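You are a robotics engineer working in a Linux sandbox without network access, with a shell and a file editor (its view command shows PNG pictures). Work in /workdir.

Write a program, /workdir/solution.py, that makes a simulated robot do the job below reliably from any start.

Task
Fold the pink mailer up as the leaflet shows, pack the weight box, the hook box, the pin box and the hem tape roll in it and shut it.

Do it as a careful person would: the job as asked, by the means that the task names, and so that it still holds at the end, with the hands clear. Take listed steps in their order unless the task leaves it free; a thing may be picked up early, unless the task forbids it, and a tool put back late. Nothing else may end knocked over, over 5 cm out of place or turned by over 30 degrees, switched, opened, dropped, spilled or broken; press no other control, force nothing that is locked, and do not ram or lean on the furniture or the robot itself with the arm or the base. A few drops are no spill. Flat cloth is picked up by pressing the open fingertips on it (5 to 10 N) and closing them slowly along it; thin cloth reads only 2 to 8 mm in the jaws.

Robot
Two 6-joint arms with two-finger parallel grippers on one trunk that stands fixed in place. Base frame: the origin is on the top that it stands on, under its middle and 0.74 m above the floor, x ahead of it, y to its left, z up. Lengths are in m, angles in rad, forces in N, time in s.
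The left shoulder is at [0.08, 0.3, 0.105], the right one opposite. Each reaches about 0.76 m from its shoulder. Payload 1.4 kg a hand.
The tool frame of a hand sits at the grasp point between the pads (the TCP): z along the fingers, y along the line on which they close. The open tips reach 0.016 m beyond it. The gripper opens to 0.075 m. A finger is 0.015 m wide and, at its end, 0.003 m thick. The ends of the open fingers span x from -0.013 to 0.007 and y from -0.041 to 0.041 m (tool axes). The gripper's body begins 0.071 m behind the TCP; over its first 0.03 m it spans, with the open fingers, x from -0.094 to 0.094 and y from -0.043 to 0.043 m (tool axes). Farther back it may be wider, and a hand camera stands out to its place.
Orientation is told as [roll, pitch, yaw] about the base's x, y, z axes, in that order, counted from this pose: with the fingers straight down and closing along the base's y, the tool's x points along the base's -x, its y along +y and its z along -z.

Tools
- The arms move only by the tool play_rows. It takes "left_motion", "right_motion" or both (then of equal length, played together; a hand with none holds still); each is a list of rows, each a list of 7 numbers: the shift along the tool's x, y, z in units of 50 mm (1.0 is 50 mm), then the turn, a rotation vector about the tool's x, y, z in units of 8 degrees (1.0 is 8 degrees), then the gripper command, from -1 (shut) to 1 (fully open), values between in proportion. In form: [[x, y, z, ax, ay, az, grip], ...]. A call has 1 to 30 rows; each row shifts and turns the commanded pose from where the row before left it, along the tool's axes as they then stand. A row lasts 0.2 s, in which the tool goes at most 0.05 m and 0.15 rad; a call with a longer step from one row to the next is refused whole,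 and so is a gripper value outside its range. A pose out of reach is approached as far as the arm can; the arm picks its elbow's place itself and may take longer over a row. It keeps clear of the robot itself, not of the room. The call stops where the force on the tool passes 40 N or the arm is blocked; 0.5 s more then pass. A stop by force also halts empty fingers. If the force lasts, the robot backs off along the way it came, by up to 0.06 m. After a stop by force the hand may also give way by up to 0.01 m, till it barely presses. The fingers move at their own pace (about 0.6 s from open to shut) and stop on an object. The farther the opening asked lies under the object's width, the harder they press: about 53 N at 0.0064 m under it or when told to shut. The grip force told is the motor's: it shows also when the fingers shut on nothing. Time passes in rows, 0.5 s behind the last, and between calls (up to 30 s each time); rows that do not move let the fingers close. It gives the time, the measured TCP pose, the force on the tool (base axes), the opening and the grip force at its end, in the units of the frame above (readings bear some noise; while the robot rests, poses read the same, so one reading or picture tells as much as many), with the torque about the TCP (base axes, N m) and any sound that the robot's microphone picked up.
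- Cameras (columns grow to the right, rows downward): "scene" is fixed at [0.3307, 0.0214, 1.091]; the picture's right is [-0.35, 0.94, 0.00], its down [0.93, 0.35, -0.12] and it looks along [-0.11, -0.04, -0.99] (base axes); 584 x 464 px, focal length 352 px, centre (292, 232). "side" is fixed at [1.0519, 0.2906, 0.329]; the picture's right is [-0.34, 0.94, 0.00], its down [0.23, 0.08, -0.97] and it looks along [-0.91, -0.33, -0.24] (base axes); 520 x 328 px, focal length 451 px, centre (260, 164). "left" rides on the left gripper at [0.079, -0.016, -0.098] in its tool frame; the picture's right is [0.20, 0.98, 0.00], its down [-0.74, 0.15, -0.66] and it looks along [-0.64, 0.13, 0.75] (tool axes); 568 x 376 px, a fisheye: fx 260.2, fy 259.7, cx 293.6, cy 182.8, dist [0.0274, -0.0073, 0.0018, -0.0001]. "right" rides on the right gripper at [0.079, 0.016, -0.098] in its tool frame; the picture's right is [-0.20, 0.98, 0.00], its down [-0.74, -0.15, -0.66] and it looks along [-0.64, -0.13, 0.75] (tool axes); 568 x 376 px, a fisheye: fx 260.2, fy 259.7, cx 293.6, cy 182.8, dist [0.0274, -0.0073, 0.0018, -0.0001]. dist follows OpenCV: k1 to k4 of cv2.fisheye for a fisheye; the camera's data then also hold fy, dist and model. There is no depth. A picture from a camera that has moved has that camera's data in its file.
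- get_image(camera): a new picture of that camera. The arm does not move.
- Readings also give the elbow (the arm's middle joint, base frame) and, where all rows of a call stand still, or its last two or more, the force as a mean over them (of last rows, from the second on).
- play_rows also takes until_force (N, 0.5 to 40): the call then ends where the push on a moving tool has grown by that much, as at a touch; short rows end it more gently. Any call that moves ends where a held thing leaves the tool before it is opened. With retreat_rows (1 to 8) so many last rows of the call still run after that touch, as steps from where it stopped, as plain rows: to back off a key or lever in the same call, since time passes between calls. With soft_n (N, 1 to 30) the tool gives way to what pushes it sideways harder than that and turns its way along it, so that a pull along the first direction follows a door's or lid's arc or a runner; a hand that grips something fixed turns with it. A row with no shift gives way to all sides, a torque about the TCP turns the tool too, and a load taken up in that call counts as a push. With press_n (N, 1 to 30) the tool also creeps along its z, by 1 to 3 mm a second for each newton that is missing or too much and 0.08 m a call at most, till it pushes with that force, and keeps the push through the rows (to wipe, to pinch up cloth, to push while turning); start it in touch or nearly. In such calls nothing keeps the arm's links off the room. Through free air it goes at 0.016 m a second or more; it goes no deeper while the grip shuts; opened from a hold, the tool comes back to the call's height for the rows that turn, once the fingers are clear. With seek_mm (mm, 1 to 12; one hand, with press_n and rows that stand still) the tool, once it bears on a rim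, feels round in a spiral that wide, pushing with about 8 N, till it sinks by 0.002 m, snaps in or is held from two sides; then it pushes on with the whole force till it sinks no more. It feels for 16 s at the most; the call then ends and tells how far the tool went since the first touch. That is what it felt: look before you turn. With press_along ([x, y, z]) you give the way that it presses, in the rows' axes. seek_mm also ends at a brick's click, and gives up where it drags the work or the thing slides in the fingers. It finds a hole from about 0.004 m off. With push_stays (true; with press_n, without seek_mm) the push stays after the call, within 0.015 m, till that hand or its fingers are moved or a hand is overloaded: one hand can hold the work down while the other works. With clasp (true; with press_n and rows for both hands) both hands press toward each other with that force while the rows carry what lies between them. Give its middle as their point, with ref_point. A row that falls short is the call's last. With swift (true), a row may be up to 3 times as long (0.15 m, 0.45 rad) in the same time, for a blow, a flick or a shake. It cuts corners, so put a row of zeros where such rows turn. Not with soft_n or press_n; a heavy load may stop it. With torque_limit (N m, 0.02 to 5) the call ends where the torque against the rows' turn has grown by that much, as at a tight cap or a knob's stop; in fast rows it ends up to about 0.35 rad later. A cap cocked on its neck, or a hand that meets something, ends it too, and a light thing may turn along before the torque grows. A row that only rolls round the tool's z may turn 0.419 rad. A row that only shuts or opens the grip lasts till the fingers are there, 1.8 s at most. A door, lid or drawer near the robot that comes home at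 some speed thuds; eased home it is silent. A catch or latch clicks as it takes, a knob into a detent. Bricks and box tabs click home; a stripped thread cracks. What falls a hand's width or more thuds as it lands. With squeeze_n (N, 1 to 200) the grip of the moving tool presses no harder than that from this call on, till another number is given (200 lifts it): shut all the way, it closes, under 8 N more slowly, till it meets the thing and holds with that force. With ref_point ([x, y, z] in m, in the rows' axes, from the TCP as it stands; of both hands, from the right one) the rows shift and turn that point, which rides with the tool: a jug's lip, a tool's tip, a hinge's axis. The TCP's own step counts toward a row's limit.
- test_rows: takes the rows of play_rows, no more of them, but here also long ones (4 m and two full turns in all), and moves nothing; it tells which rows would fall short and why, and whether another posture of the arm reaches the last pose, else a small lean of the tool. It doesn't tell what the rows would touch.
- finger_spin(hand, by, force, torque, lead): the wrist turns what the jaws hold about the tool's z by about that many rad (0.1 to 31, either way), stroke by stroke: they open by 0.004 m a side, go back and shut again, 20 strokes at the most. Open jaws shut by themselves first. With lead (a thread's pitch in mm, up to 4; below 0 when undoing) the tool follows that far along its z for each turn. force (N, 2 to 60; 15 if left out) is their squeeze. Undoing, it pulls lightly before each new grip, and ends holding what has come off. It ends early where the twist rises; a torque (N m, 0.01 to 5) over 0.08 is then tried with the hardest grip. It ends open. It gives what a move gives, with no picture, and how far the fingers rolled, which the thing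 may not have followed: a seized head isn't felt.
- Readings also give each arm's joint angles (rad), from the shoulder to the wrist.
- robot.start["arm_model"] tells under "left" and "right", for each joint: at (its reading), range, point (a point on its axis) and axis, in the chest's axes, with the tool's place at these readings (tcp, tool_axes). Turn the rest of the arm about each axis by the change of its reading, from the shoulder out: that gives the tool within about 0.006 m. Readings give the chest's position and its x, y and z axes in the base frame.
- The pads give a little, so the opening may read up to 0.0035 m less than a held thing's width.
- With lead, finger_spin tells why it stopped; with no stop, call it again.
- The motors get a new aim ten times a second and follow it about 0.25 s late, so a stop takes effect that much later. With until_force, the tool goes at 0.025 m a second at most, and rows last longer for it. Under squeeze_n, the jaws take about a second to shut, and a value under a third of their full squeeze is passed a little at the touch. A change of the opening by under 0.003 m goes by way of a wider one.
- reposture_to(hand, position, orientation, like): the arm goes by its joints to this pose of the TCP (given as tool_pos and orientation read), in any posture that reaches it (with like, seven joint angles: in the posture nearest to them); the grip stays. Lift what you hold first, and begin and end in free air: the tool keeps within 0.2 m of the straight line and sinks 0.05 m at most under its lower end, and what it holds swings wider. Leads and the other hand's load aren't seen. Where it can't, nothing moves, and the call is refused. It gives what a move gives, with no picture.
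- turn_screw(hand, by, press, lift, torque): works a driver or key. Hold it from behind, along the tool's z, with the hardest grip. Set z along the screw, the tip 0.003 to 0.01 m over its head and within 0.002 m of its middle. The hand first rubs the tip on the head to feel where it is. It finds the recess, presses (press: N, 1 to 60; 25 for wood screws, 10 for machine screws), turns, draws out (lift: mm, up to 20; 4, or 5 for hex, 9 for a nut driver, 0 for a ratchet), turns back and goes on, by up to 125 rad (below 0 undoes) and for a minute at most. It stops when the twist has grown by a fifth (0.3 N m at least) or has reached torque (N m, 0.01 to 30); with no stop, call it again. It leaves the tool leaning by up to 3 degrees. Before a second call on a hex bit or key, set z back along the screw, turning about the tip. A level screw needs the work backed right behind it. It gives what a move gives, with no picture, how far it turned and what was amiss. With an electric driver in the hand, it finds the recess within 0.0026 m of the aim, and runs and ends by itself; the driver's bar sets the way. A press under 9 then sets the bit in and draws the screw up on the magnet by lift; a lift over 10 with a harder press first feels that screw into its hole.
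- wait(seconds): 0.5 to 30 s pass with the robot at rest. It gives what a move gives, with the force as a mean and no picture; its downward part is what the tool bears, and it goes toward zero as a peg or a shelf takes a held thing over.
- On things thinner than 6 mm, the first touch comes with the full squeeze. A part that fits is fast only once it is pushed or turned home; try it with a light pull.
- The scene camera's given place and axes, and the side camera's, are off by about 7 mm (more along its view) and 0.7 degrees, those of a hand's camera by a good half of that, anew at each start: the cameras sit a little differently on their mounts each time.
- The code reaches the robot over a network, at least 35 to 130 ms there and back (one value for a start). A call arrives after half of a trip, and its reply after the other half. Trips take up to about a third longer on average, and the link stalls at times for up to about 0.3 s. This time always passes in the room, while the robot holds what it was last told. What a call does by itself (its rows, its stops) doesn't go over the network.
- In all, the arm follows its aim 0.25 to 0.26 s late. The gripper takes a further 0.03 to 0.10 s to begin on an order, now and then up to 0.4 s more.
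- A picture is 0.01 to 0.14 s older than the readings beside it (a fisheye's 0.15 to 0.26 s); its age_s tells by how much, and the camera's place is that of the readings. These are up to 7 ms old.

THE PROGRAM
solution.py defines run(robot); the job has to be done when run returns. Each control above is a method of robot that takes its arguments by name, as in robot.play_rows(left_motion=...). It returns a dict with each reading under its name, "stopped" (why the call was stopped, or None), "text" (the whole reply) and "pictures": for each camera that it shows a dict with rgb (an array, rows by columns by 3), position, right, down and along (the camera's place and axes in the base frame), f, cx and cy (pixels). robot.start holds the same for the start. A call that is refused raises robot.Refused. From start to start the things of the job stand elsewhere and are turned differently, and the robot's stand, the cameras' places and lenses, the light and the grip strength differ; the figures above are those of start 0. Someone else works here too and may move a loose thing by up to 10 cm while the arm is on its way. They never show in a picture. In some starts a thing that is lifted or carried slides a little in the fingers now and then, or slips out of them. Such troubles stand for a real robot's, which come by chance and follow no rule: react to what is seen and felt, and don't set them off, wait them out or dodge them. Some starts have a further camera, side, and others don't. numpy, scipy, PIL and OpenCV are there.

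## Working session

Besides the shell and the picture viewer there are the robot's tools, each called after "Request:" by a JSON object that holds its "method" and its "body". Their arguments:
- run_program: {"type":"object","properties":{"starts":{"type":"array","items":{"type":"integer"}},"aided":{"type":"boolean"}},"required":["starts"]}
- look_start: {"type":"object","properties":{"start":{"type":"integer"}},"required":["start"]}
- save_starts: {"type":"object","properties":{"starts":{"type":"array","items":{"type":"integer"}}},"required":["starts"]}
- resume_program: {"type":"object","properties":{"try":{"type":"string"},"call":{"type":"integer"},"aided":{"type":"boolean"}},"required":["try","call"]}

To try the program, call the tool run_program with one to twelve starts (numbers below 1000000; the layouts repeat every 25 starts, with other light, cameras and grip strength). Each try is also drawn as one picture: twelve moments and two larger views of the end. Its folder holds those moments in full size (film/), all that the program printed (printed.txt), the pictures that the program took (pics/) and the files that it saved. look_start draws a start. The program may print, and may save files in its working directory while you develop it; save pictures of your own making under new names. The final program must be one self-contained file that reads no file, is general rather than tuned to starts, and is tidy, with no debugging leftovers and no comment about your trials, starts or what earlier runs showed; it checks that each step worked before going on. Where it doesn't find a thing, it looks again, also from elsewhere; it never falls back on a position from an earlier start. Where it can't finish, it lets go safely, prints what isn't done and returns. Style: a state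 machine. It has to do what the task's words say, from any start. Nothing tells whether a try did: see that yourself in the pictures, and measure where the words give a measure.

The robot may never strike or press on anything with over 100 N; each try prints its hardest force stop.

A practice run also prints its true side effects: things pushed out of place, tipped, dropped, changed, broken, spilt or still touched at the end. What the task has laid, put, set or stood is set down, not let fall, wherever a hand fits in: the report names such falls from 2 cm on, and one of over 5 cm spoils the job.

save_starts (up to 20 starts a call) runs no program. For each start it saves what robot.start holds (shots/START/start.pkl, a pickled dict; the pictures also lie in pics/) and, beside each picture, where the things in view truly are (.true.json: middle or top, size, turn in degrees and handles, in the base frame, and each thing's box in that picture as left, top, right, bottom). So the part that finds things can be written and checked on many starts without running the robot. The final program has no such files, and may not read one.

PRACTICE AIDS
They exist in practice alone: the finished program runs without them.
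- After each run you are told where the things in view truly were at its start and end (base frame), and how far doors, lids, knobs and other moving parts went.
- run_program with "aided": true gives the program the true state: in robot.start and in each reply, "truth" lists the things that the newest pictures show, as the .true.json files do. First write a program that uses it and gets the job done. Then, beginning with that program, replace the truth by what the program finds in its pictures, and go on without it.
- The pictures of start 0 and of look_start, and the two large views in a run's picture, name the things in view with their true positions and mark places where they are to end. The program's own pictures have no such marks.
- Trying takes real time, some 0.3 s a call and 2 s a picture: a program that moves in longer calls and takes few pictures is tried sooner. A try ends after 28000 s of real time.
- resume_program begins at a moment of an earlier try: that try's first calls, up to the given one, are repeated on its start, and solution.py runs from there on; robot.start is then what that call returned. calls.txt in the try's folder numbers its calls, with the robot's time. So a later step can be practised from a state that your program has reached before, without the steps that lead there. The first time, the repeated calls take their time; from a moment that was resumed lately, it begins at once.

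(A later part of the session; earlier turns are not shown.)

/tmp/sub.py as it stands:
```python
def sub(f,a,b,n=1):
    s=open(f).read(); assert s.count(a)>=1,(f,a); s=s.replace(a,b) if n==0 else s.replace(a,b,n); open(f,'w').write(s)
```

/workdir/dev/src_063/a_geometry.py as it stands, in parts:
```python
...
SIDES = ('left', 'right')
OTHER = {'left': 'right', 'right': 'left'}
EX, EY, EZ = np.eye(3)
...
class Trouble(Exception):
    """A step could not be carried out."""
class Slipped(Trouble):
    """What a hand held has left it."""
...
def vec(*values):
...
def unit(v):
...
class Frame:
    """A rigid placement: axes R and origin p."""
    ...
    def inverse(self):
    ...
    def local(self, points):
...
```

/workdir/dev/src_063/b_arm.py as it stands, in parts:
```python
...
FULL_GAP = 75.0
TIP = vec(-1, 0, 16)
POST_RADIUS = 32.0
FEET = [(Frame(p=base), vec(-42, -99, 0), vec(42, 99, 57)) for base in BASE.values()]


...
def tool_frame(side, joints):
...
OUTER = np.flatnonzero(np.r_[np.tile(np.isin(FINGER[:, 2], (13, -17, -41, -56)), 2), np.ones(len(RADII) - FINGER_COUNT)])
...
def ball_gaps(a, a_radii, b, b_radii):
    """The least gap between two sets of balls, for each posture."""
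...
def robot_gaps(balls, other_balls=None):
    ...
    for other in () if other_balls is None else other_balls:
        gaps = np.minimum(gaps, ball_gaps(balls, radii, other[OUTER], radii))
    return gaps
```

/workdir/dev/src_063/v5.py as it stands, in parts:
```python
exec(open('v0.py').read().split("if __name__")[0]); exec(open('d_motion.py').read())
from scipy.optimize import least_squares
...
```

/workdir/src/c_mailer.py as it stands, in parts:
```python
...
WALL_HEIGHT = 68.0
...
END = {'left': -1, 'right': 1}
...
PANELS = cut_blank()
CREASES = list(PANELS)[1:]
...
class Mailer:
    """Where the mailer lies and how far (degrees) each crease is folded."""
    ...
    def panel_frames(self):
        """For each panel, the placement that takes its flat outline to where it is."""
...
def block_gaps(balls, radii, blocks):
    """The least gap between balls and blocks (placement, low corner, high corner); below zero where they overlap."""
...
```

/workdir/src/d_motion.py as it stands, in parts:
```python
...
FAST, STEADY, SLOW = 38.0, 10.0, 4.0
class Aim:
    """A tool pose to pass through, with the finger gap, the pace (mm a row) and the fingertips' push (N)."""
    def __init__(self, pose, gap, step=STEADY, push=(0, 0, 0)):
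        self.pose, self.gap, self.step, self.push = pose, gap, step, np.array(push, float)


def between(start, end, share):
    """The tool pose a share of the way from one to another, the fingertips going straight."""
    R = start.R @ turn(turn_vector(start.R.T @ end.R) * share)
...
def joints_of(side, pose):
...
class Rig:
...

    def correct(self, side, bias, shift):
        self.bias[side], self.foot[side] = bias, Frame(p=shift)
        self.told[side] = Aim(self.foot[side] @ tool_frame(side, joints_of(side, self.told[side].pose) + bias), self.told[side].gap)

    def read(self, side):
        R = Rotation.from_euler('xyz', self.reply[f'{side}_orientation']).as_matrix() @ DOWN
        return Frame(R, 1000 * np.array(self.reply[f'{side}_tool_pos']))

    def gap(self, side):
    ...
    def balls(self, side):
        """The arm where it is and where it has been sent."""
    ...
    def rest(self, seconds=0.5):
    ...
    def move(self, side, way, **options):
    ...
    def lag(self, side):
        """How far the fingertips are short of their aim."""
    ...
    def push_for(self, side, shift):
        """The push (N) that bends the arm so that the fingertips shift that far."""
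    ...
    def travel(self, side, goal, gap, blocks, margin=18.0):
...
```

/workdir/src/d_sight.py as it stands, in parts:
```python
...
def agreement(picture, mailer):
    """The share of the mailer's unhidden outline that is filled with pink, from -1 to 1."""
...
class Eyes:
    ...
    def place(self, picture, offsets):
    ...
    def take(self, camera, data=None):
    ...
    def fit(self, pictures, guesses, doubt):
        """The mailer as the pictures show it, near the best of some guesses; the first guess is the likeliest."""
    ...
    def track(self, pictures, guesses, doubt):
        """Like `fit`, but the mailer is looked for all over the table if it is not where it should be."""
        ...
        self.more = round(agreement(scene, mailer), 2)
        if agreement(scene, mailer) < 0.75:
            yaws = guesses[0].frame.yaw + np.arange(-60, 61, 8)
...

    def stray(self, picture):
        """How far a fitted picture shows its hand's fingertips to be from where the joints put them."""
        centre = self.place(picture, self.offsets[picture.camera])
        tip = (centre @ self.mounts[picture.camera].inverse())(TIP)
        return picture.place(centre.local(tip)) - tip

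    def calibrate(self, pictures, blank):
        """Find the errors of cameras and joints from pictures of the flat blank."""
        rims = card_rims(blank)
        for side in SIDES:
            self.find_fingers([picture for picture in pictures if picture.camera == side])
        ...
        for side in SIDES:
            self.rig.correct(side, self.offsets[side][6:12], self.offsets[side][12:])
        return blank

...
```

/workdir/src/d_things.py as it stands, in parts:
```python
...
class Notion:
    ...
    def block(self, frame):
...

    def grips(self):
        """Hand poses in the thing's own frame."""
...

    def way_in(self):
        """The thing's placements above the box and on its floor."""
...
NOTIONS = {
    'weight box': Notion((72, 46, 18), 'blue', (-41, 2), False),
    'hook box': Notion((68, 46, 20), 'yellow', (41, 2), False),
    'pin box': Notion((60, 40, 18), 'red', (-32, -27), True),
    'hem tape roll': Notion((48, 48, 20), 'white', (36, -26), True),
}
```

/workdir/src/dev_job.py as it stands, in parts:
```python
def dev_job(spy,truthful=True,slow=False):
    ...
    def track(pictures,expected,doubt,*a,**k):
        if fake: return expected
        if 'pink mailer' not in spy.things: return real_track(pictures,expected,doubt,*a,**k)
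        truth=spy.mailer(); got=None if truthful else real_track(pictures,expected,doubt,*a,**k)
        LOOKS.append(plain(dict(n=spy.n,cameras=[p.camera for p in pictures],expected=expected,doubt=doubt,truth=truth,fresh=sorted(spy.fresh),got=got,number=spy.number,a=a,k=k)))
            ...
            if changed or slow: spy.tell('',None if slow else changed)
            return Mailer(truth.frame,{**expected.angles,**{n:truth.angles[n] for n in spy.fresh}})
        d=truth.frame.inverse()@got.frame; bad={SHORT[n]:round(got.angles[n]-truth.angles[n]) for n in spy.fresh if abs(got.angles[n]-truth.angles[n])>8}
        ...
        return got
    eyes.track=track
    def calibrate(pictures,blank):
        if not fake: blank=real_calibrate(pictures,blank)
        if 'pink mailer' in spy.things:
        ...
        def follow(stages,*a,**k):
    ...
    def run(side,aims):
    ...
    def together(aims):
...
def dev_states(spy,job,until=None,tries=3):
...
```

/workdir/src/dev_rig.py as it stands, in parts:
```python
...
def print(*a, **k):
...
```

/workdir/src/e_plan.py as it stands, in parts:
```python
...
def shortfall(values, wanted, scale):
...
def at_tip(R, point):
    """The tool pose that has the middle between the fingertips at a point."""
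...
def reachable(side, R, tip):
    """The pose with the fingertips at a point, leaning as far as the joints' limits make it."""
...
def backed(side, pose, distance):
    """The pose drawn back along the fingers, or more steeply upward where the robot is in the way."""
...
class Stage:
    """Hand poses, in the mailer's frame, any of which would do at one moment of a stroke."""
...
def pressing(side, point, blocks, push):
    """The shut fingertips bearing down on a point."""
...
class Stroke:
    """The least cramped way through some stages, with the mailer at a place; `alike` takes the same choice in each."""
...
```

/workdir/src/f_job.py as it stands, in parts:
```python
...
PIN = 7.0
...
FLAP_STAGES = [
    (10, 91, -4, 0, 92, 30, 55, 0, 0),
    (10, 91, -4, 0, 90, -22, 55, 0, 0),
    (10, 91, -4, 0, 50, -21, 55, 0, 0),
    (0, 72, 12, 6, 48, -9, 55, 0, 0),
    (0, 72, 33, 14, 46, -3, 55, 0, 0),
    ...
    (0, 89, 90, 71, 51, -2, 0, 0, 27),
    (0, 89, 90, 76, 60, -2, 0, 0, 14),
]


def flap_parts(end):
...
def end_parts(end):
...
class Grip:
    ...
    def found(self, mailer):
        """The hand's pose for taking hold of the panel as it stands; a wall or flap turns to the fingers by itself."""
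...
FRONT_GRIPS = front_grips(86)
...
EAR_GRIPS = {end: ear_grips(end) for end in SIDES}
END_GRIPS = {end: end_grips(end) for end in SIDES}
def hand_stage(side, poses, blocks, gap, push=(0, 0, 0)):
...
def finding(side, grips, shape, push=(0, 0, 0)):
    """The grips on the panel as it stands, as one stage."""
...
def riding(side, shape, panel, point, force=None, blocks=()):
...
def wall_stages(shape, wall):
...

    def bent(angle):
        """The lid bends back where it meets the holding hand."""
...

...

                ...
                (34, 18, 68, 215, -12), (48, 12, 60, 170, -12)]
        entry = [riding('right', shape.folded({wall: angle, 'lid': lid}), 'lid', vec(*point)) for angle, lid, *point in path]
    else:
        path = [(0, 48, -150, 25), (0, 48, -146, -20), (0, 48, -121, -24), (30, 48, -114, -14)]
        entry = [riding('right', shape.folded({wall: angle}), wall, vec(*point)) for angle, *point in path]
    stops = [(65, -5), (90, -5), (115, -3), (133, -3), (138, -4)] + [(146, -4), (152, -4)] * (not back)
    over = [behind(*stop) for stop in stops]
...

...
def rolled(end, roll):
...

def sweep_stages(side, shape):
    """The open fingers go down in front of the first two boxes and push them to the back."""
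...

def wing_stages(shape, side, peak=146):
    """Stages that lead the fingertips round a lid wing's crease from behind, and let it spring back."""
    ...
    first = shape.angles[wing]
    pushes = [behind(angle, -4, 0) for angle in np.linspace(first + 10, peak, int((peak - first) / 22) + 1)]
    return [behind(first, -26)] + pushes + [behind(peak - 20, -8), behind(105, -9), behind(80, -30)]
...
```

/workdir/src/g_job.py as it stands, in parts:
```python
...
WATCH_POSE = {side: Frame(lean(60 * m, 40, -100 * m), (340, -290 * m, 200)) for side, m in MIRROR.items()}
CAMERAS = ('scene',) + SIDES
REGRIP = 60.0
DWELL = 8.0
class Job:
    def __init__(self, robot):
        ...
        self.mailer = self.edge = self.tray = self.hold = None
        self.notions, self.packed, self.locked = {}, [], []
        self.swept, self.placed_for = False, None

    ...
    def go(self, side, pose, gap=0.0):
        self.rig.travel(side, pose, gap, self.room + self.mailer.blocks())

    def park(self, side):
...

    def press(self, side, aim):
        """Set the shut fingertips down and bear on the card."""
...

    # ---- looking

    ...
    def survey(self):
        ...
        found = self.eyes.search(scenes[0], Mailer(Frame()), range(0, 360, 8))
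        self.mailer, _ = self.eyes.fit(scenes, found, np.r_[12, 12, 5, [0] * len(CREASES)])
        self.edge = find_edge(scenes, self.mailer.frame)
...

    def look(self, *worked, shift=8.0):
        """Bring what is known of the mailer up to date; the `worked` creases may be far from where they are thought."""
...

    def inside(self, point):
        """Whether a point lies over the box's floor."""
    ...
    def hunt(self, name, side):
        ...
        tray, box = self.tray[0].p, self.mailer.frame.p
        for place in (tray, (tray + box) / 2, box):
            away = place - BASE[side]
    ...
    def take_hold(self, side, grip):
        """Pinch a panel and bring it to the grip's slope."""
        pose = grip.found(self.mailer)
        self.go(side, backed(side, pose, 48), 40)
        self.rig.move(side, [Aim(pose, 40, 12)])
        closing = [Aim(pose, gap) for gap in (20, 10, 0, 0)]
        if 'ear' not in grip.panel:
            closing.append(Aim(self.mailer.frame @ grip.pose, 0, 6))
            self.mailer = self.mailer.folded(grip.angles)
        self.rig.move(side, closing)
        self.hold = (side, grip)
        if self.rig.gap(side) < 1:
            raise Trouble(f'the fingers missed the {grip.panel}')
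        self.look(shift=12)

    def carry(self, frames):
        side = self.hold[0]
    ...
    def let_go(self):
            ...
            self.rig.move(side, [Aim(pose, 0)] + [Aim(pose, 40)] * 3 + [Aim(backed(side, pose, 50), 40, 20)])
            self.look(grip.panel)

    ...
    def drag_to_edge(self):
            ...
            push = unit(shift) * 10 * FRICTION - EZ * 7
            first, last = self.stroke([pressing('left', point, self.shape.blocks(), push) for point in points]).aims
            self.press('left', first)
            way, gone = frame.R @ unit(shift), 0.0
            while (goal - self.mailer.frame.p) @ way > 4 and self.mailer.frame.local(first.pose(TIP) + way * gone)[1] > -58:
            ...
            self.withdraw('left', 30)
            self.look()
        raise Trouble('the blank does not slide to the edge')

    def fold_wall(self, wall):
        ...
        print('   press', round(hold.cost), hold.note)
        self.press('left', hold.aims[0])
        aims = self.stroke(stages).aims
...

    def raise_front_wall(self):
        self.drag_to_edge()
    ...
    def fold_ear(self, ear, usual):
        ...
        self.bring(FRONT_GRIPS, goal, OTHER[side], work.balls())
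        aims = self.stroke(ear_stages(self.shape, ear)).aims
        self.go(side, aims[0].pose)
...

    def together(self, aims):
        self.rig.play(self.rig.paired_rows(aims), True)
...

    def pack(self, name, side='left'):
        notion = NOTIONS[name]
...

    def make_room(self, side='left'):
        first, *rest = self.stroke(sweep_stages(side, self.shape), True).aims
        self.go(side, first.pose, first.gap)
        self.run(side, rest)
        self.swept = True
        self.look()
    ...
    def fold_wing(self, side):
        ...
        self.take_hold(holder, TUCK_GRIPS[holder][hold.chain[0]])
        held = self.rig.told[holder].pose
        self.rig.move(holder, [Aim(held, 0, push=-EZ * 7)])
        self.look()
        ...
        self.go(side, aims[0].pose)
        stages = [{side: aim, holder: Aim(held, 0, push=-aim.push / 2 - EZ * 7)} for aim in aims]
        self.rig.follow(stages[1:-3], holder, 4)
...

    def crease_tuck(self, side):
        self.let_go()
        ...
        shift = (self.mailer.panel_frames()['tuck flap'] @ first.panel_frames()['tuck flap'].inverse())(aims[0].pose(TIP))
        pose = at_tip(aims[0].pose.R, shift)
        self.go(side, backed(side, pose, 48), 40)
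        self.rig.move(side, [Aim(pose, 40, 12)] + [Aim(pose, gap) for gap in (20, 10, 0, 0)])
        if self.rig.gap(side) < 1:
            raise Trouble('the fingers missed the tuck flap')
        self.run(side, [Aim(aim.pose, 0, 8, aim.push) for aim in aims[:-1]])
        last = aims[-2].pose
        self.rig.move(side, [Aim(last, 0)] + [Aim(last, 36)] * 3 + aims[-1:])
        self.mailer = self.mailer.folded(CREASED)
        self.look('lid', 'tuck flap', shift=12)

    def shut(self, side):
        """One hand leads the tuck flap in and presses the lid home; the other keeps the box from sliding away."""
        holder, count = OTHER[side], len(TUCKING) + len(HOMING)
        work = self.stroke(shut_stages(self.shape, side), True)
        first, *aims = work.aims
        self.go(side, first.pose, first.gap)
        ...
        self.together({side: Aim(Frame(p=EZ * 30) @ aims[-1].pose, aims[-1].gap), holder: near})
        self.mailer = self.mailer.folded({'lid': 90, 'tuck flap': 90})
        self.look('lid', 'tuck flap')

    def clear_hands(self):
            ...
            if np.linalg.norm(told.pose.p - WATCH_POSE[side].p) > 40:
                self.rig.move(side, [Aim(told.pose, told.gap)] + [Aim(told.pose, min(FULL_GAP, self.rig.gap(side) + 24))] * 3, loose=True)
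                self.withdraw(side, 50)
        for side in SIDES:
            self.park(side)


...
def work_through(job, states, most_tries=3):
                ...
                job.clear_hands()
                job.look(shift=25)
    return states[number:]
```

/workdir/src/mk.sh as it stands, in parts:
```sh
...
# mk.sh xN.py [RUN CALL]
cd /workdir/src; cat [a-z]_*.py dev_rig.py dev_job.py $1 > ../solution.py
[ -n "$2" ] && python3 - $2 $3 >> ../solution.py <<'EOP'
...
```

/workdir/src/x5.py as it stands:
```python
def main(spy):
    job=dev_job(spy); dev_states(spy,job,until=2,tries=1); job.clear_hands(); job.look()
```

View /workdir/dev/v.png

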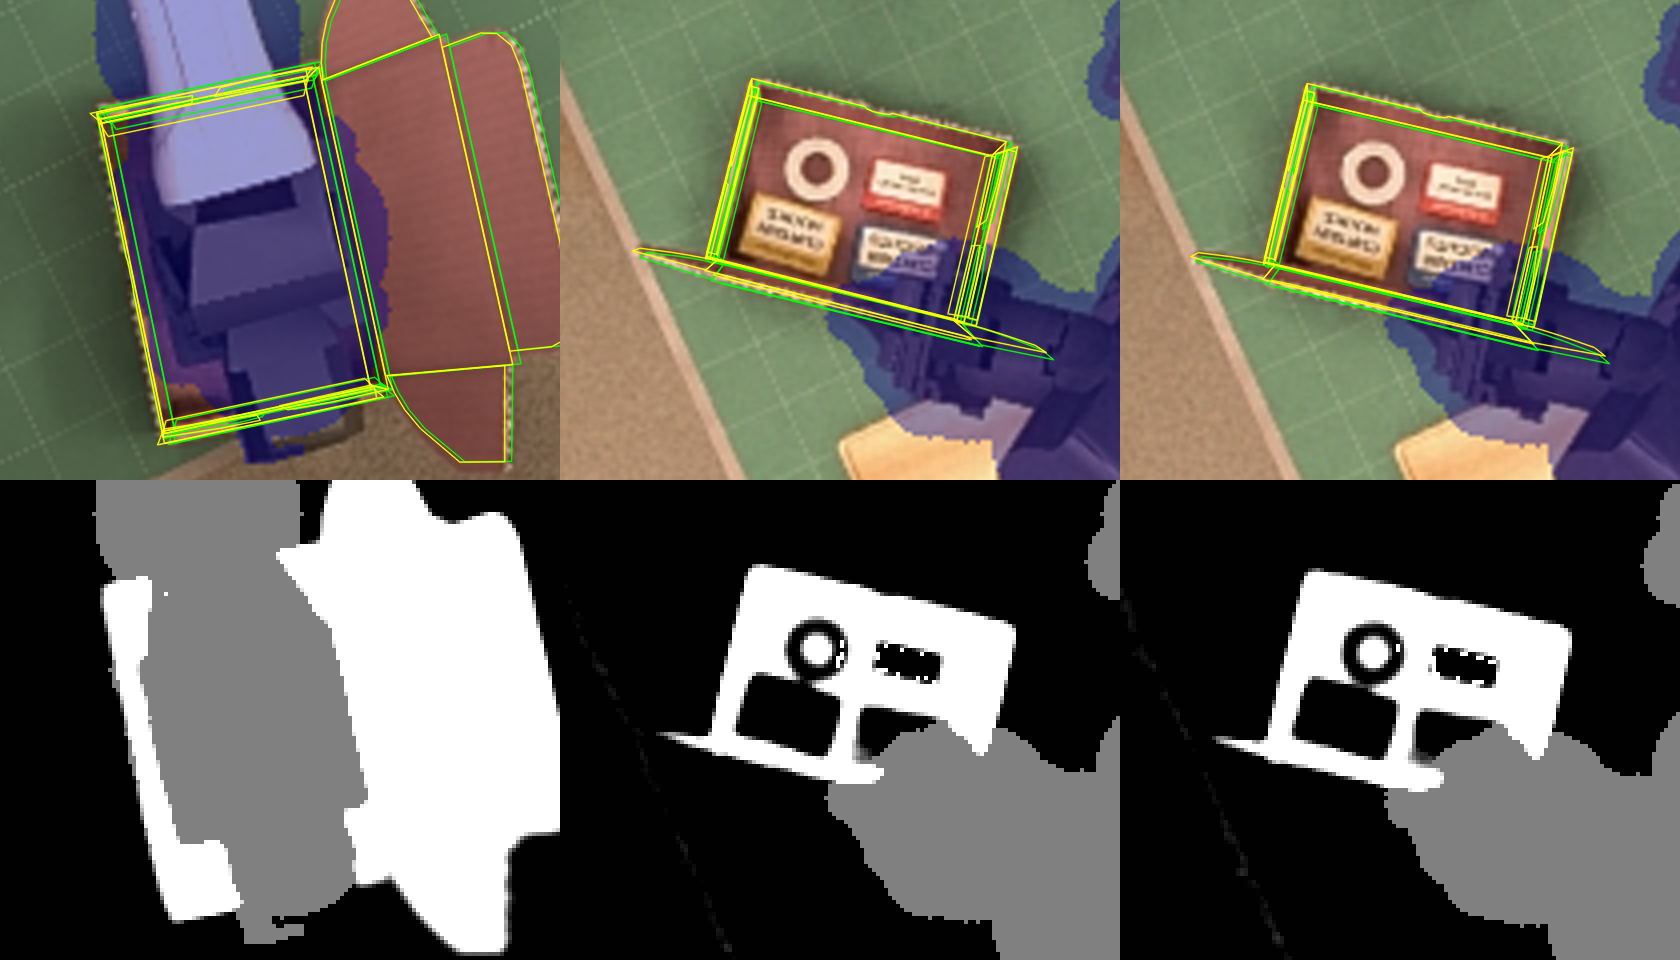

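```bash
cd /workdir/src; cp -r /workdir/src /workdir/dev/src_066; python3 - <<'EOF'
exec(open('/tmp/sub.py').read())
def cut(f,a,b,new):
    s=open(f).read(); i=s.index(a); j=s.index(b,i); open(f,'w').write(s[:i]+new+s[j:])
# rig
cut('d_motion.py','    def correct(self','    def read(self','''    def correct(self, side, bias, shift):
        """Take an arm's joints and foot to be off by so much; the arm stays where it is."""
        told = self.told[side]
        joints = joints_of(side, self.foot[side].inverse() @ told.pose) + bias - self.bias[side]
        self.bias[side], self.foot[side] = bias, Frame(p=shift)
        self.told[side] = Aim(self.foot[side] @ tool_frame(side, joints), told.gap, told.step, told.push)

''')
sub('d_motion.py','''        self.pose, self.gap, self.step, self.push = pose, gap, step, np.array(push, float)
''','''        self.pose, self.gap, self.step, self.push = pose, gap, step, np.array(push, float)

    def moved(self, change):
        return Aim(change @ self.pose, self.gap, self.step, change.R @ self.push)
''')
sub('b_arm.py','ball_gaps(balls, radii, other[OUTER], radii))','ball_gaps(balls, radii, other[OUTER], radii) - ARMS_APART)')
sub('b_arm.py','POST_RADIUS = 32.0\n','POST_RADIUS = 32.0\nARMS_APART = 14.0\n')
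# eyes
cut('d_sight.py','    def stray(self','    def calibrate(self','''    def stray(self, picture):
        """How far a fitted picture shows its hand's fingertips to be from where the joints put them."""
        centre = self.place(picture, self.offsets[picture.camera])
        tip = (centre @ self.mounts[picture.camera].inverse())(TIP)
        return picture.place(centre.local(tip)) - tip

    def inform_arm(self, side, stray=0.0):
        self.rig.correct(side, self.offsets[side][6:12], self.offsets[side][12:] + stray)

''')
sub('d_sight.py','''            self.rig.correct(side, self.offsets[side][6:12], self.offsets[side][12:])
''','''            self.inform_arm(side)
''')
sub('d_sight.py','agreement(scene, mailer) < 0.75','agreement(scene, mailer) < 0.88')
# folds
sub('f_job.py','''        entry = [riding('right', shape.folded({wall: angle, 'lid': lid}), 'lid', vec(*point)) for angle, lid, *point in path]''',
'''        entry = [riding('right', raised({wall: angle, 'lid': lid}), 'lid', vec(*point)) for angle, lid, *point in path]''')
sub('f_job.py','''riding('right', shape.folded({wall: angle}), wall, vec(*point)) for angle, *point in path]''','''riding('right', raised({wall: angle}), wall, vec(*point)) for angle, *point in path]''')
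sub('f_job.py','''    def bent(angle):''','''    def raised(angles):
        return shape.folded(angles) if angles[wall] > shape.angles[wall] - 10 else shape

    def bent(angle):''')
sub('f_job.py','[(146, -4), (152, -4)]','[(144, -4), (149, -4)]')
sub('f_job.py','''def sweep_stages(''','''def carrying_stages(side, start, goal, load, gap, blocks):
    """Stages from one hand pose to another that keep a load (points in the tool's frame) low and clear of things."""
    across = unit(np.cross(goal.p - start.p + EX * 1e-3, EZ))
    sideways, heights = np.mgrid[-120:121:20, 45:170:15].reshape(2, -1)
    stages = []
    for q in np.linspace(joints_of(side, start), joints_of(side, goal), int(np.linalg.norm(goal.p - start.p) / 28) + 3)[1:-1]:
        pose = tool_frame(side, q)
        tips = pose(TIP) * [1, 1, 0] + np.outer(sideways, across) + np.outer(heights, EZ)
        gaps = block_gaps(tips[:, None] + (load - TIP) @ pose.R.T, 0, blocks)
        stages.append(Stage(side, np.array([pose.R] * len(tips)), tips, blocks, gap, bias=shortfall(gaps, 16, 2) + (heights / 70) ** 2))
    first, last = (hand_stage(side, [pose], [], gap) for pose in (start, goal))
    return [first] + stages + [last]


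def sweep_stages(''')
sub('f_job.py','''def wing_stages(shape, side, peak=146):''','''def wing_angles(first, peak=146):
    return np.linspace(first + 10, peak, max(1, int((peak - first) / 22) + 1))


def wing_stages(shape, side):''')
cut('f_job.py','''    pushes = [behind(angle, -4, 0) for angle in np.linspace(first + 10''','''

CREASED''','''    pushes = [behind(angle, -4, 0) for angle in wing_angles(first)]
    return [behind(first, -26)] + pushes + [behind(126, -8), behind(105, -9), behind(80, -30)]
''')
sub('d_things.py','''    def grips(self):''','''    def outline(self):
        """Points round its underside, in its own frame."""
        return np.array([(x, y, 0) for x in (-0.5, 0, 0.5) for y in (-0.5, 0, 0.5)]) * self.size

    def grips(self):''')

# job
G='g_job.py'
sub(G,'''CAMERAS = ('scene',) + SIDES
''','')
sub(G,'''        self.notions, self.packed, self.locked = {}, [], []
''','''        self.folding, self.fixed = {}, {}
        self.notions, self.packed, self.locked = {}, [], []
        self.last_held = None
''')
sub(G,'''        self.rig.travel(side, pose, gap, self.room + self.mailer.blocks())
''','''        self.eyes.inform_arm(side)
        self.rig.travel(side, pose, gap, self.room + self.mailer.blocks())
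''')
cut(G,'    def press(self, side, aim):','    # ---- looking','''    def refer(self, side, aims, panel='floor'):
        """Look with a hand's camera, and return its aims carried along to where a panel is now seen."""
        before = self.mailer.panel_frames()[panel]
        self.look(side)
        change = self.mailer.panel_frames()[panel] @ before.inverse()
        if max(np.linalg.norm(change(aim.pose.p) - aim.pose.p) for aim in aims) > 30:
            raise Trouble('the mailer has moved')
        return [aim.moved(change) for aim in aims]

    def enter(self, side, aims, panel='floor'):
        """Bring a hand to the first aim of a stroke; returns the aims as the hand's camera corrects them from there."""
        self.go(side, aims[0].pose, aims[0].gap)
        return self.refer(side, aims, panel)

    def press(self, side, aims):
        """Set the shut fingertips down at the first of some aims and bear on the card; returns the corrected aims."""
        _, *aims = self.enter(side, [Aim(Frame(p=EZ * 21) @ aims[0].pose, 0)] + aims)
        down = Frame(p=-EZ * 8) @ aims[0].pose
        self.rig.move(side, [Aim(down, 0, SLOW), Aim(down, 0, SLOW, aims[0].push[2] * EZ)])
        return aims

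''')
sub(G,"self.eyes.fit(scenes, found, np.r_[12, 12, 5, [0] * len(CREASES)])","self.eyes.fit(scenes, [found], np.r_[12, 12, 5, [0] * len(CREASES)])")
sub(G,"self.mailer, _ = self.eyes.fit","self.mailer = self.eyes.fit")
cut(G,'    def look(self','    def inside(self','''    def look(self, *hands, shift=8.0, loose=()):
        """Bring what is known of the mailer up to date, with the scene camera and those of both hands or of one.

        A fold that was under way may have come off wholly, in part or not at all. `loose` creases may have sprung back.
        """
        known, folding, self.folding = self.mailer.folded(self.fixed), self.folding, {}
        guesses = [known.folded({name: share * angle + (1 - share) * known.angles[name] for name, angle in folding.items()})
                   for share in ((1, 0.5, 0) if folding else (1,))]
        doubts = [20 if name in folding or name in loose else 1.2 if name in self.fixed else 5 if abs(known.angles[name]) > 10 else 3
                  for name in CREASES]
        pictures = [self.eyes.take(camera) for camera in ('scene',) + (hands or SIDES)]
        self.mailer = self.eyes.track(pictures, guesses, np.r_[shift, shift, shift / 2.5, doubts])
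        for picture in pictures[1:]:
            self.eyes.inform_arm(picture.camera, self.eyes.stray(picture))

''')
sub(G,'''        for place in (tray, (tray + box) / 2, box):''','''        for place in [self.last_held] * (self.last_held is not None) + [tray, (tray + box) / 2, box]:''')
cut(G,'''        pose = grip.found(self.mailer)
''','''    def carry(self''','''        pose = grip.found(self.mailer)
        _, aim = self.enter(side, [Aim(backed(side, pose, 48), 40), Aim(pose, 40, 12)], grip.panel)
        pose = at_tip(pose.R, aim.pose(TIP))
        self.rig.move(side, [Aim(pose, 40, 12)] + [Aim(pose, gap) for gap in (20, 10, 0, 0)])
        self.hold = (side, grip)
        if 'ear' not in grip.panel:
            self.rig.move(side, [Aim(self.mailer.frame @ grip.pose, 0, 6)])
        if self.rig.gap(side) < 1:
            raise Trouble(f'the fingers missed the {grip.panel}')
        if 'ear' not in grip.panel:
            self.mailer = self.mailer.folded(grip.angles)
        self.look(shift=12)

''')
sub(G,"            self.look(grip.panel)","            self.look(loose=[grip.panel, 'lid'] if 'tuck' in grip.panel else [grip.panel] * (grip.panel not in self.fixed))")
sub(G,'''            first, last = self.stroke([pressing('left', point, self.shape.blocks(), push) for point in points]).aims
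            self.press('left', first)
''','''            first, last = self.press('left', self.stroke([pressing('left', point, self.shape.blocks(), push) for point in points]).aims)
''')
sub(G,'''                self.look(shift=12)
            self.rig.move('left', [Aim(self.rig.told['left'].pose, 0, push=-EZ * 3)])''','''                self.look('right', shift=12)
            self.rig.move('left', [Aim(self.rig.told['left'].pose, 0, push=-EZ * 3)])''')
cut(G,'''        self.press('left', hold.aims[0])''','''    def raise_front_wall''','''        self.press('left', hold.aims)
        aims = self.enter('right', self.stroke(stages).aims)
        self.folding = {wall: 70, 'lid': -28} if wall == 'back wall' else {wall: 90, 'left front ear': -35, 'right front ear': -35}
        self.run('right', aims[1:-3])
        self.rig.rest(DWELL)
        self.run('right', aims[-3:])
        self.withdraw('left', 70)
        self.look()

''')
cut(G,'''        aims = self.stroke(ear_stages(self.shape, ear)).aims''','''    def together(self''','''        aims = self.enter(side, self.stroke(ear_stages(self.shape, ear)).aims, PANELS[ear].parent)
        self.folding = {ear: 86}
        self.run(side, aims[1:-2])
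        self.rig.rest(2)
        self.run(side, aims[-2:])
        self.look(loose=[PANELS[ear].parent])

    def hold_for_flap(self, side, usual):
        """Hold the box by its far end where a side flap can be rolled in.

        Returns what gives the holder's aim as it rolls the box, leans the back wall to lift its ear over the flap,
        and stands that wall straight.
        """
        holder = OTHER[side]
        first = holder not in self.locked
        grips = EAR_GRIPS[holder] if first else END_GRIPS[holder]
        straight = self.shape.folded({'back wall': 91})
        holds = [finding(holder, grips, state, -EZ * PIN) for state in (straight, straight.moved(rolled(side, 10)))]
        goal, work, hold = self.station(usual, [(flap_stages(self.shape.folded(grips[0].angles), side, first), False, holds)])
        if first and goal is not self.mailer.frame:
            self.bring(FRONT_GRIPS, goal)
            goal = self.mailer.frame
        self.bring([grips[hold.chain[0]]] if first else grips, goal, holder, work.balls())
        mailer, panel = self.mailer, self.hold[1].panel
        held = mailer.panel_frames()[panel].inverse() @ self.rig.told[holder].pose

        def holding(roll, back):
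            pose = mailer.folded({'back wall': back}).moved(mailer.frame @ rolled(side, roll)).panel_frames()[panel] @ held
            return Aim(pose, 0, STEADY, -EZ * (PIN if back > 90 else 4 if back < 80 else back - 87))

        return holding

    def fold_flap(self, side, usual):
        """Roll a side flap in, going on from as far as it has come."""
        holder, holding = OTHER[side], self.hold_for_flap(side, usual)
        outer, top, inner = (self.angle(part) for part in flap_parts(side))
        begin = len(FLAP_STAGES) - 1 if outer > 70 and top + inner > 150 else HALF_ROLLED if outer > 30 else 0
        stops = FLAP_STAGES[begin:]
        aims = self.stroke(flap_stages(self.shape, side, holder not in self.locked)[begin:]).aims
        self.rig.move(holder, [holding(0, 91)])
        self.mailer = self.mailer.folded({'back wall': stops[0][1] if holder not in self.locked else self.angle('back wall')})
        if begin:
            aims.insert(0, Aim(backed(side, aims[0].pose, 85), aims[0].gap))
        aims = self.enter(side, aims)[bool(begin):]
        clicks, self.folding = self.rig.clicks, dict.fromkeys(flap_parts(side), 90)
        for (roll, back, *_), aim in zip(stops, aims):
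            hold = holding(roll, back)
            self.together({side: aim, holder: hold})
        for attempt in range(2):
            self.lock_flap(side, aims[-1].pose)
            if self.rig.clicks > clicks:
                self.locked.append(side)
                self.fixed.update({**dict.fromkeys(end_parts(side), 89.6), 'front wall': 86.5, 'back wall': 88.5})
                self.folding = {}
                break
            self.run(side, [Aim(backed(side, aims[-1].pose, 75), aims[-1].gap)] + [Aim(aims[-1].pose, aims[-1].gap)] * (not attempt))
        self.look(shift=12)

    def lock_flap(self, side, pose):
        """With the fingers astride a rolled wall, squeeze its tabs over their slots, ease off till they drop in,
        and press the wall's top home."""
        self.rig.move(side, [Aim(pose, gap, SLOW, -EZ) for gap in (28, 23, 18, 14, 10, 6, 6, 6)], loose=True)
        astride = self.rig.pose(side)
        for squeeze in (6, 3):
            self.rig.move(side, [Aim(astride, 0, SLOW, -EZ * force) for force in (0, 0, 5, 5, 0, 5, 0)], loose=True, squeeze_n=squeeze)
        self.rig.move(side, [Aim(astride, gap, SLOW) for gap in (14, 24, 24)], loose=True, squeeze_n=200)
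        top = Frame(p=EZ * (WALL_HEIGHT + 2 - astride(TIP)[2]) - END[side] * 0.5 * self.mailer.frame.R[:, 0]) @ astride
        self.rig.move(side, [Aim(Frame(p=EZ * 16) @ top, gap) for gap in (24, 5, 5, 5)] + [Aim(top, 5, SLOW)]
                      + [Aim(Frame(p=-EZ * 5) @ top, 5, SLOW, -EZ * force) for force in (6, 12, 12, 12)], loose=True)
        self.withdraw(side, 30)

''')
sub('f_job.py','''    (0, 89, 90, 76, 60, -2, 0, 0, 14),
]
''','''    (0, 89, 90, 76, 60, -2, 0, 0, 14),
]
HALF_ROLLED = 6
''')
cut(G,'''    def pack(self, name''','''    def make_room''','''    def pick_up(self, name, side, pose):
        notion = NOTIONS[name]
        shut = notion.width - 10
        self.rig.move(side, [Aim(backed(side, pose, 30), notion.wide), Aim(pose, notion.wide, 8)] + [Aim(pose, shut)] * 4)
        self.last_held = self.notions.pop(name).p
        if abs(self.rig.gap(side) - notion.width) > 5:
            raise Trouble(f'the fingers missed the {name}')
        return shut

    def bring_over_box(self, name, side, pose, grip, shut):
        """Carry what the hand holds, low and slowly, to above its place; if the way is barred, set it down again."""
        notion, lifted = NOTIONS[name], reachable(side, pose.R, pose(TIP) + EZ * 36)
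        blocks = self.mailer.blocks() + [NOTIONS[other].block(place) for other, place in self.notions.items()]
        try:
            stages = carrying_stages(side, lifted, self.mailer.frame @ notion.way_in()[0] @ grip, grip.local(notion.outline()), shut, blocks)
            way = Stroke(stages, Frame(), self.room, self.rig.balls(OTHER[side]))
            print('   carry', round(way.cost), [round(aim.pose(TIP)[2]) for aim in way.aims])
            self.rig.move(side, [Aim(aim.pose, shut, 15) for aim in way.aims])
        except Slipped:
            self.last_held = self.rig.pose(side)(TIP) * [1, 1, 0]
            raise
        except Trouble:
            self.go(side, lifted, shut)
            self.run(side, [Aim(pose, shut, SLOW)])
            raise

    def pack(self, name, side='left'):
        notion = NOTIONS[name]
        self.let_go()
        self.park(OTHER[side])
        grip, pose = self.approach(name, side)
        if grip is not None:
            shut = self.pick_up(name, side, pose)
            self.bring_over_box(name, side, pose, grip, shut)
            self.last_held = self.mailer.frame(notion.place)
            self.look(side)
            above, down = [self.mailer.frame @ place @ grip for place in notion.way_in()]
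            self.run(side, [Aim(above, shut), Aim(Frame(p=EZ * 10) @ down, shut, 12), Aim(down, shut, SLOW)])
            if abs(self.rig.gap(side) - notion.width) > 5:
                raise Slipped(f'the {name} has left the fingers')
            self.rig.move(side, [Aim(down, notion.width + 6)] * 3 + [Aim(above, notion.width + 6, 14)])
        self.packed.append(name)
        self.last_held = None

''')
sub(G,'''        first, *rest = self.stroke(sweep_stages(side, self.shape), True).aims
        self.go(side, first.pose, first.gap)
        self.run(side, rest)
''','''        self.run(side, self.enter(side, self.stroke(sweep_stages(side, self.shape), True).aims))
''')
cut(G,'''        held = self.rig.told[holder].pose
        self.rig.move(holder, [Aim(held, 0, push=-EZ * 7)])''','''    def crease_tuck''','''        self.rig.move(holder, [Aim(self.rig.told[holder].pose, 0, push=-EZ * 7)])
        self.look()
        held, push = self.rig.pose(holder), self.rig.push_for(holder, self.rig.lag(holder)) - EZ * 7
        wing = f'{side} lid wing'
        angles = wing_angles(self.angle(wing))
        _, *aims = self.enter(side, self.stroke(wing_stages(self.shape, side)).aims, 'lid')
        for number, angle in enumerate(angles):
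            aim, self.folding = aims.pop(0), {wing: angle}
            self.rig.follow([{side: aim, holder: Aim(held, 0, push=push - aim.push / 2)}], holder, 4)
            if number % 2 and number < len(angles) - 1:
                aims = self.refer(side, aims, 'lid')
        self.rig.rest(4)
        for aim in aims:
            self.together({side: aim, holder: Aim(held, 0, push=push)})
        self.mailer, self.folding = self.mailer.folded({wing: 0}), {wing: 88}
        self.look()

''')
cut(G,'''        pose = at_tip(aims[0].pose.R, shift)''','''    def shut(self''','''        pose = at_tip(aims[0].pose.R, shift)
        before = self.mailer.frame
        _, pinch = self.enter(side, [Aim(backed(side, pose, 48), 40), Aim(pose, 40, 12)], 'tuck flap')
        pose, aims = at_tip(pose.R, pinch.pose(TIP)), [aim.moved(self.mailer.frame @ before.inverse()) for aim in aims]
        self.rig.move(side, [Aim(pose, 40, 12)] + [Aim(pose, gap) for gap in (20, 10, 0, 0)])
        if self.rig.gap(side) < 1:
            raise Trouble('the fingers missed the tuck flap')
        self.folding = dict(CREASED)
        self.run(side, [Aim(aim.pose, 0, 8, aim.push) for aim in aims[:-1]])
        last = aims[-2].pose
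        self.rig.move(side, [Aim(last, 0)] + [Aim(last, 36)] * 3 + aims[-1:])
        self.look(shift=12)

''')
cut(G,'''        first, *aims = work.aims''','''        stages = [{side''','''        before = self.mailer.frame
        aims = self.enter(side, work.aims)
        self.run(side, aims[1:-count])
        self.mailer = self.mailer.folded(dict(zip(('lid', 'tuck flap'), LOWERING[-1])))
        self.look(loose=('lid', 'tuck flap'))
        aims = [aim.moved(self.mailer.frame @ before.inverse()) for aim in work.aims]
        hold = Stroke(backstop_stages(self.shape, holder), self.mailer.frame, self.room, work.balls(slice(-count - 1, None)))
        print('   backstop', round(hold.cost), hold.note)
        near, behind = self.enter(holder, hold.aims)
        self.run(holder, [Aim(behind.pose, 0, 6)])
        self.folding = {'lid': 91, 'tuck flap': 88}
''')
sub(G,'''        self.mailer = self.mailer.folded({'lid': 90, 'tuck flap': 90})
        self.look('lid', 'tuck flap')
''','''        self.look()
''')
sub(G,'''                self.rig.move(side, [Aim(told.pose, told.gap)] + [Aim(told.pose, min(FULL_GAP, self.rig.gap(side) + 24))] * 3, loose=True)
                self.withdraw(side, 50)
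        for side in SIDES:''','''                self.rig.move(side, [Aim(told.pose, told.gap)] + [Aim(told.pose, min(FULL_GAP, self.rig.gap(side) + 24))] * 3,
                              loose=True, squeeze_n=200)
                self.withdraw(side, 50)
        self.look(shift=20, loose=('front wall', 'back wall', 'lid'))
        for side in SIDES:''')
sub(G,'''                job.look(shift=25)''','''                job.look()''')
# dev
sub('dev_job.py','''        if fake: return expected
''','''        if fake: return expected[0]
''')
sub('dev_job.py','got=None if truthful else real_track','got=real_track')
sub('dev_job.py','''            return Mailer(truth.frame,{**expected.angles''','''            return Mailer(truth.frame,{**expected[0].angles''')
sub('dev_job.py',"    eyes.track=track\n","    eyes.track=track\n    if fake: eyes.stray=lambda p:np.zeros(3)\n")
EOF
cat > x4.py <<'EOF'
def main(spy):
    job=dev_job(spy,False); dev_states(spy,job,tries=2); job.clear_hands()
EOF
./mk.sh x4.py; time ./fk.sh 4 0 11 8; grep -h carry /tmp/fake_{4,0,11,8}.txt
```

```text
 fold up the front wall: press 142 142 24>-75 c20
 fold up the back wall: press 74 74 12>-54 c29
 pack the pin box: the pin box is out of reach
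 pack the pin box: the pin box is out of reach
 pack the pin box: LEFT ['pack the pin box']
 pack the pin box: 4 robot time 432 cpu 45.8
 set the box between the arms: station 38 108 [245. 80.] 275 [6, 30, 2, 57]
 shut the lid: LEFT []
 shut the lid: 0 robot time 652 cpu 61.5
 fold up the front wall: press 2034 2034 24>-59 c19
 fold up the front wall: FAKE: robot gap 44, table gap -4 ('both', 0, 5, [[199.0, 165.0, -21.0], [258.0, 111.0, 15.0]]) ['raise_front_wall', 'fold_wal
 fold up the front wall: FAKE: robot gap 51, table gap 5 ('both', 0, 15, [[199.0, 165.0, -21.0], [244.0, 89.0, -22.0]]) ['raise_front_wall', 'fold_wal
 set the box between the arms: station 42 102 [245. 0.] 275 [5, 30, 0, 57]
 shut the lid: LEFT []
 shut the lid: 11 robot time 677 cpu 64.4
 fold up the front wall: press 89 89 24>-45 c-145
 fold up the back wall: station 44 82 [155. -95.] 245 [38, 25]
 fold in the right front ear: way 73
 set the box near the tray: station 1 71 [305. -80.] 265 [0, 29, 5, 5, 20]
 set the box between the arms: there is no room for the hands
 set the box between the arms: there is no room for the hands
 set the box between the arms: LEFT ['set the box between the arms']
 set the box between the arms: 8 robot time 537 cpu 58.0
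   carry 166 [48, 60, 60, 60, 60, 60, 45, 135, 75, 45, 45, 165, 105, 135, 105, 90, 60, 88]
   carry 67 [50, 60, 60, 150, 135, 120, 90, 90, 45, 45, 60, 60, 90, 90]
   carry 11 [48, 45, 45, 45, 45, 45, 45, 45, 60, 90, 90, 88]
   carry 34 [50, 45, 45, 105, 165, 150, 120, 105, 105, 90, 60, 60, 90]
   carry 13 [48, 45, 45, 45, 45, 45, 45, 45, 45, 45, 60, 90, 90, 60, 88]
   carry 59 [50, 45, 45, 90, 75, 105, 150, 135, 150, 120, 105, 105, 60, 45, 45, 90]
   carry 50 [48, 45, 45, 45, 45, 45, 45, 45, 45, 45, 45, 45, 45, 135, 90, 90, 88]
   carry 24 [50, 45, 45, 45, 45, 45, 45, 45, 45, 45, 45, 45, 45, 45, 45, 45, 45, 45, 45, 150, 105, 90]
   carry 102 [48, 45, 45, 45, 45, 45, 45, 45, 45, 45, 45, 45, 45, 45, 105, 105, 75, 88]
   carry 38 [50, 45, 45, 45, 45, 45, 45, 45, 45, 45, 45, 45, 45, 45, 45, 45, 45, 45, 45, 90, 75, 105, 60, 90]
   carry 12 [48, 45, 45, 45, 45, 45, 45, 90, 90, 90, 88]
   carry 19 [50, 45, 45, 45, 45, 60, 60, 60, 90, 105, 105, 105, 75, 45, 45, 90]
   carry 13 [48, 45, 45, 45, 45, 45, 60, 90, 88]
   carry 14 [50, 45, 45, 45, 45, 45, 45, 45, 45, 45, 45, 45, 45, 90]
real	2m3.896s
user	3m27.212s
sys	0m1.504s
```

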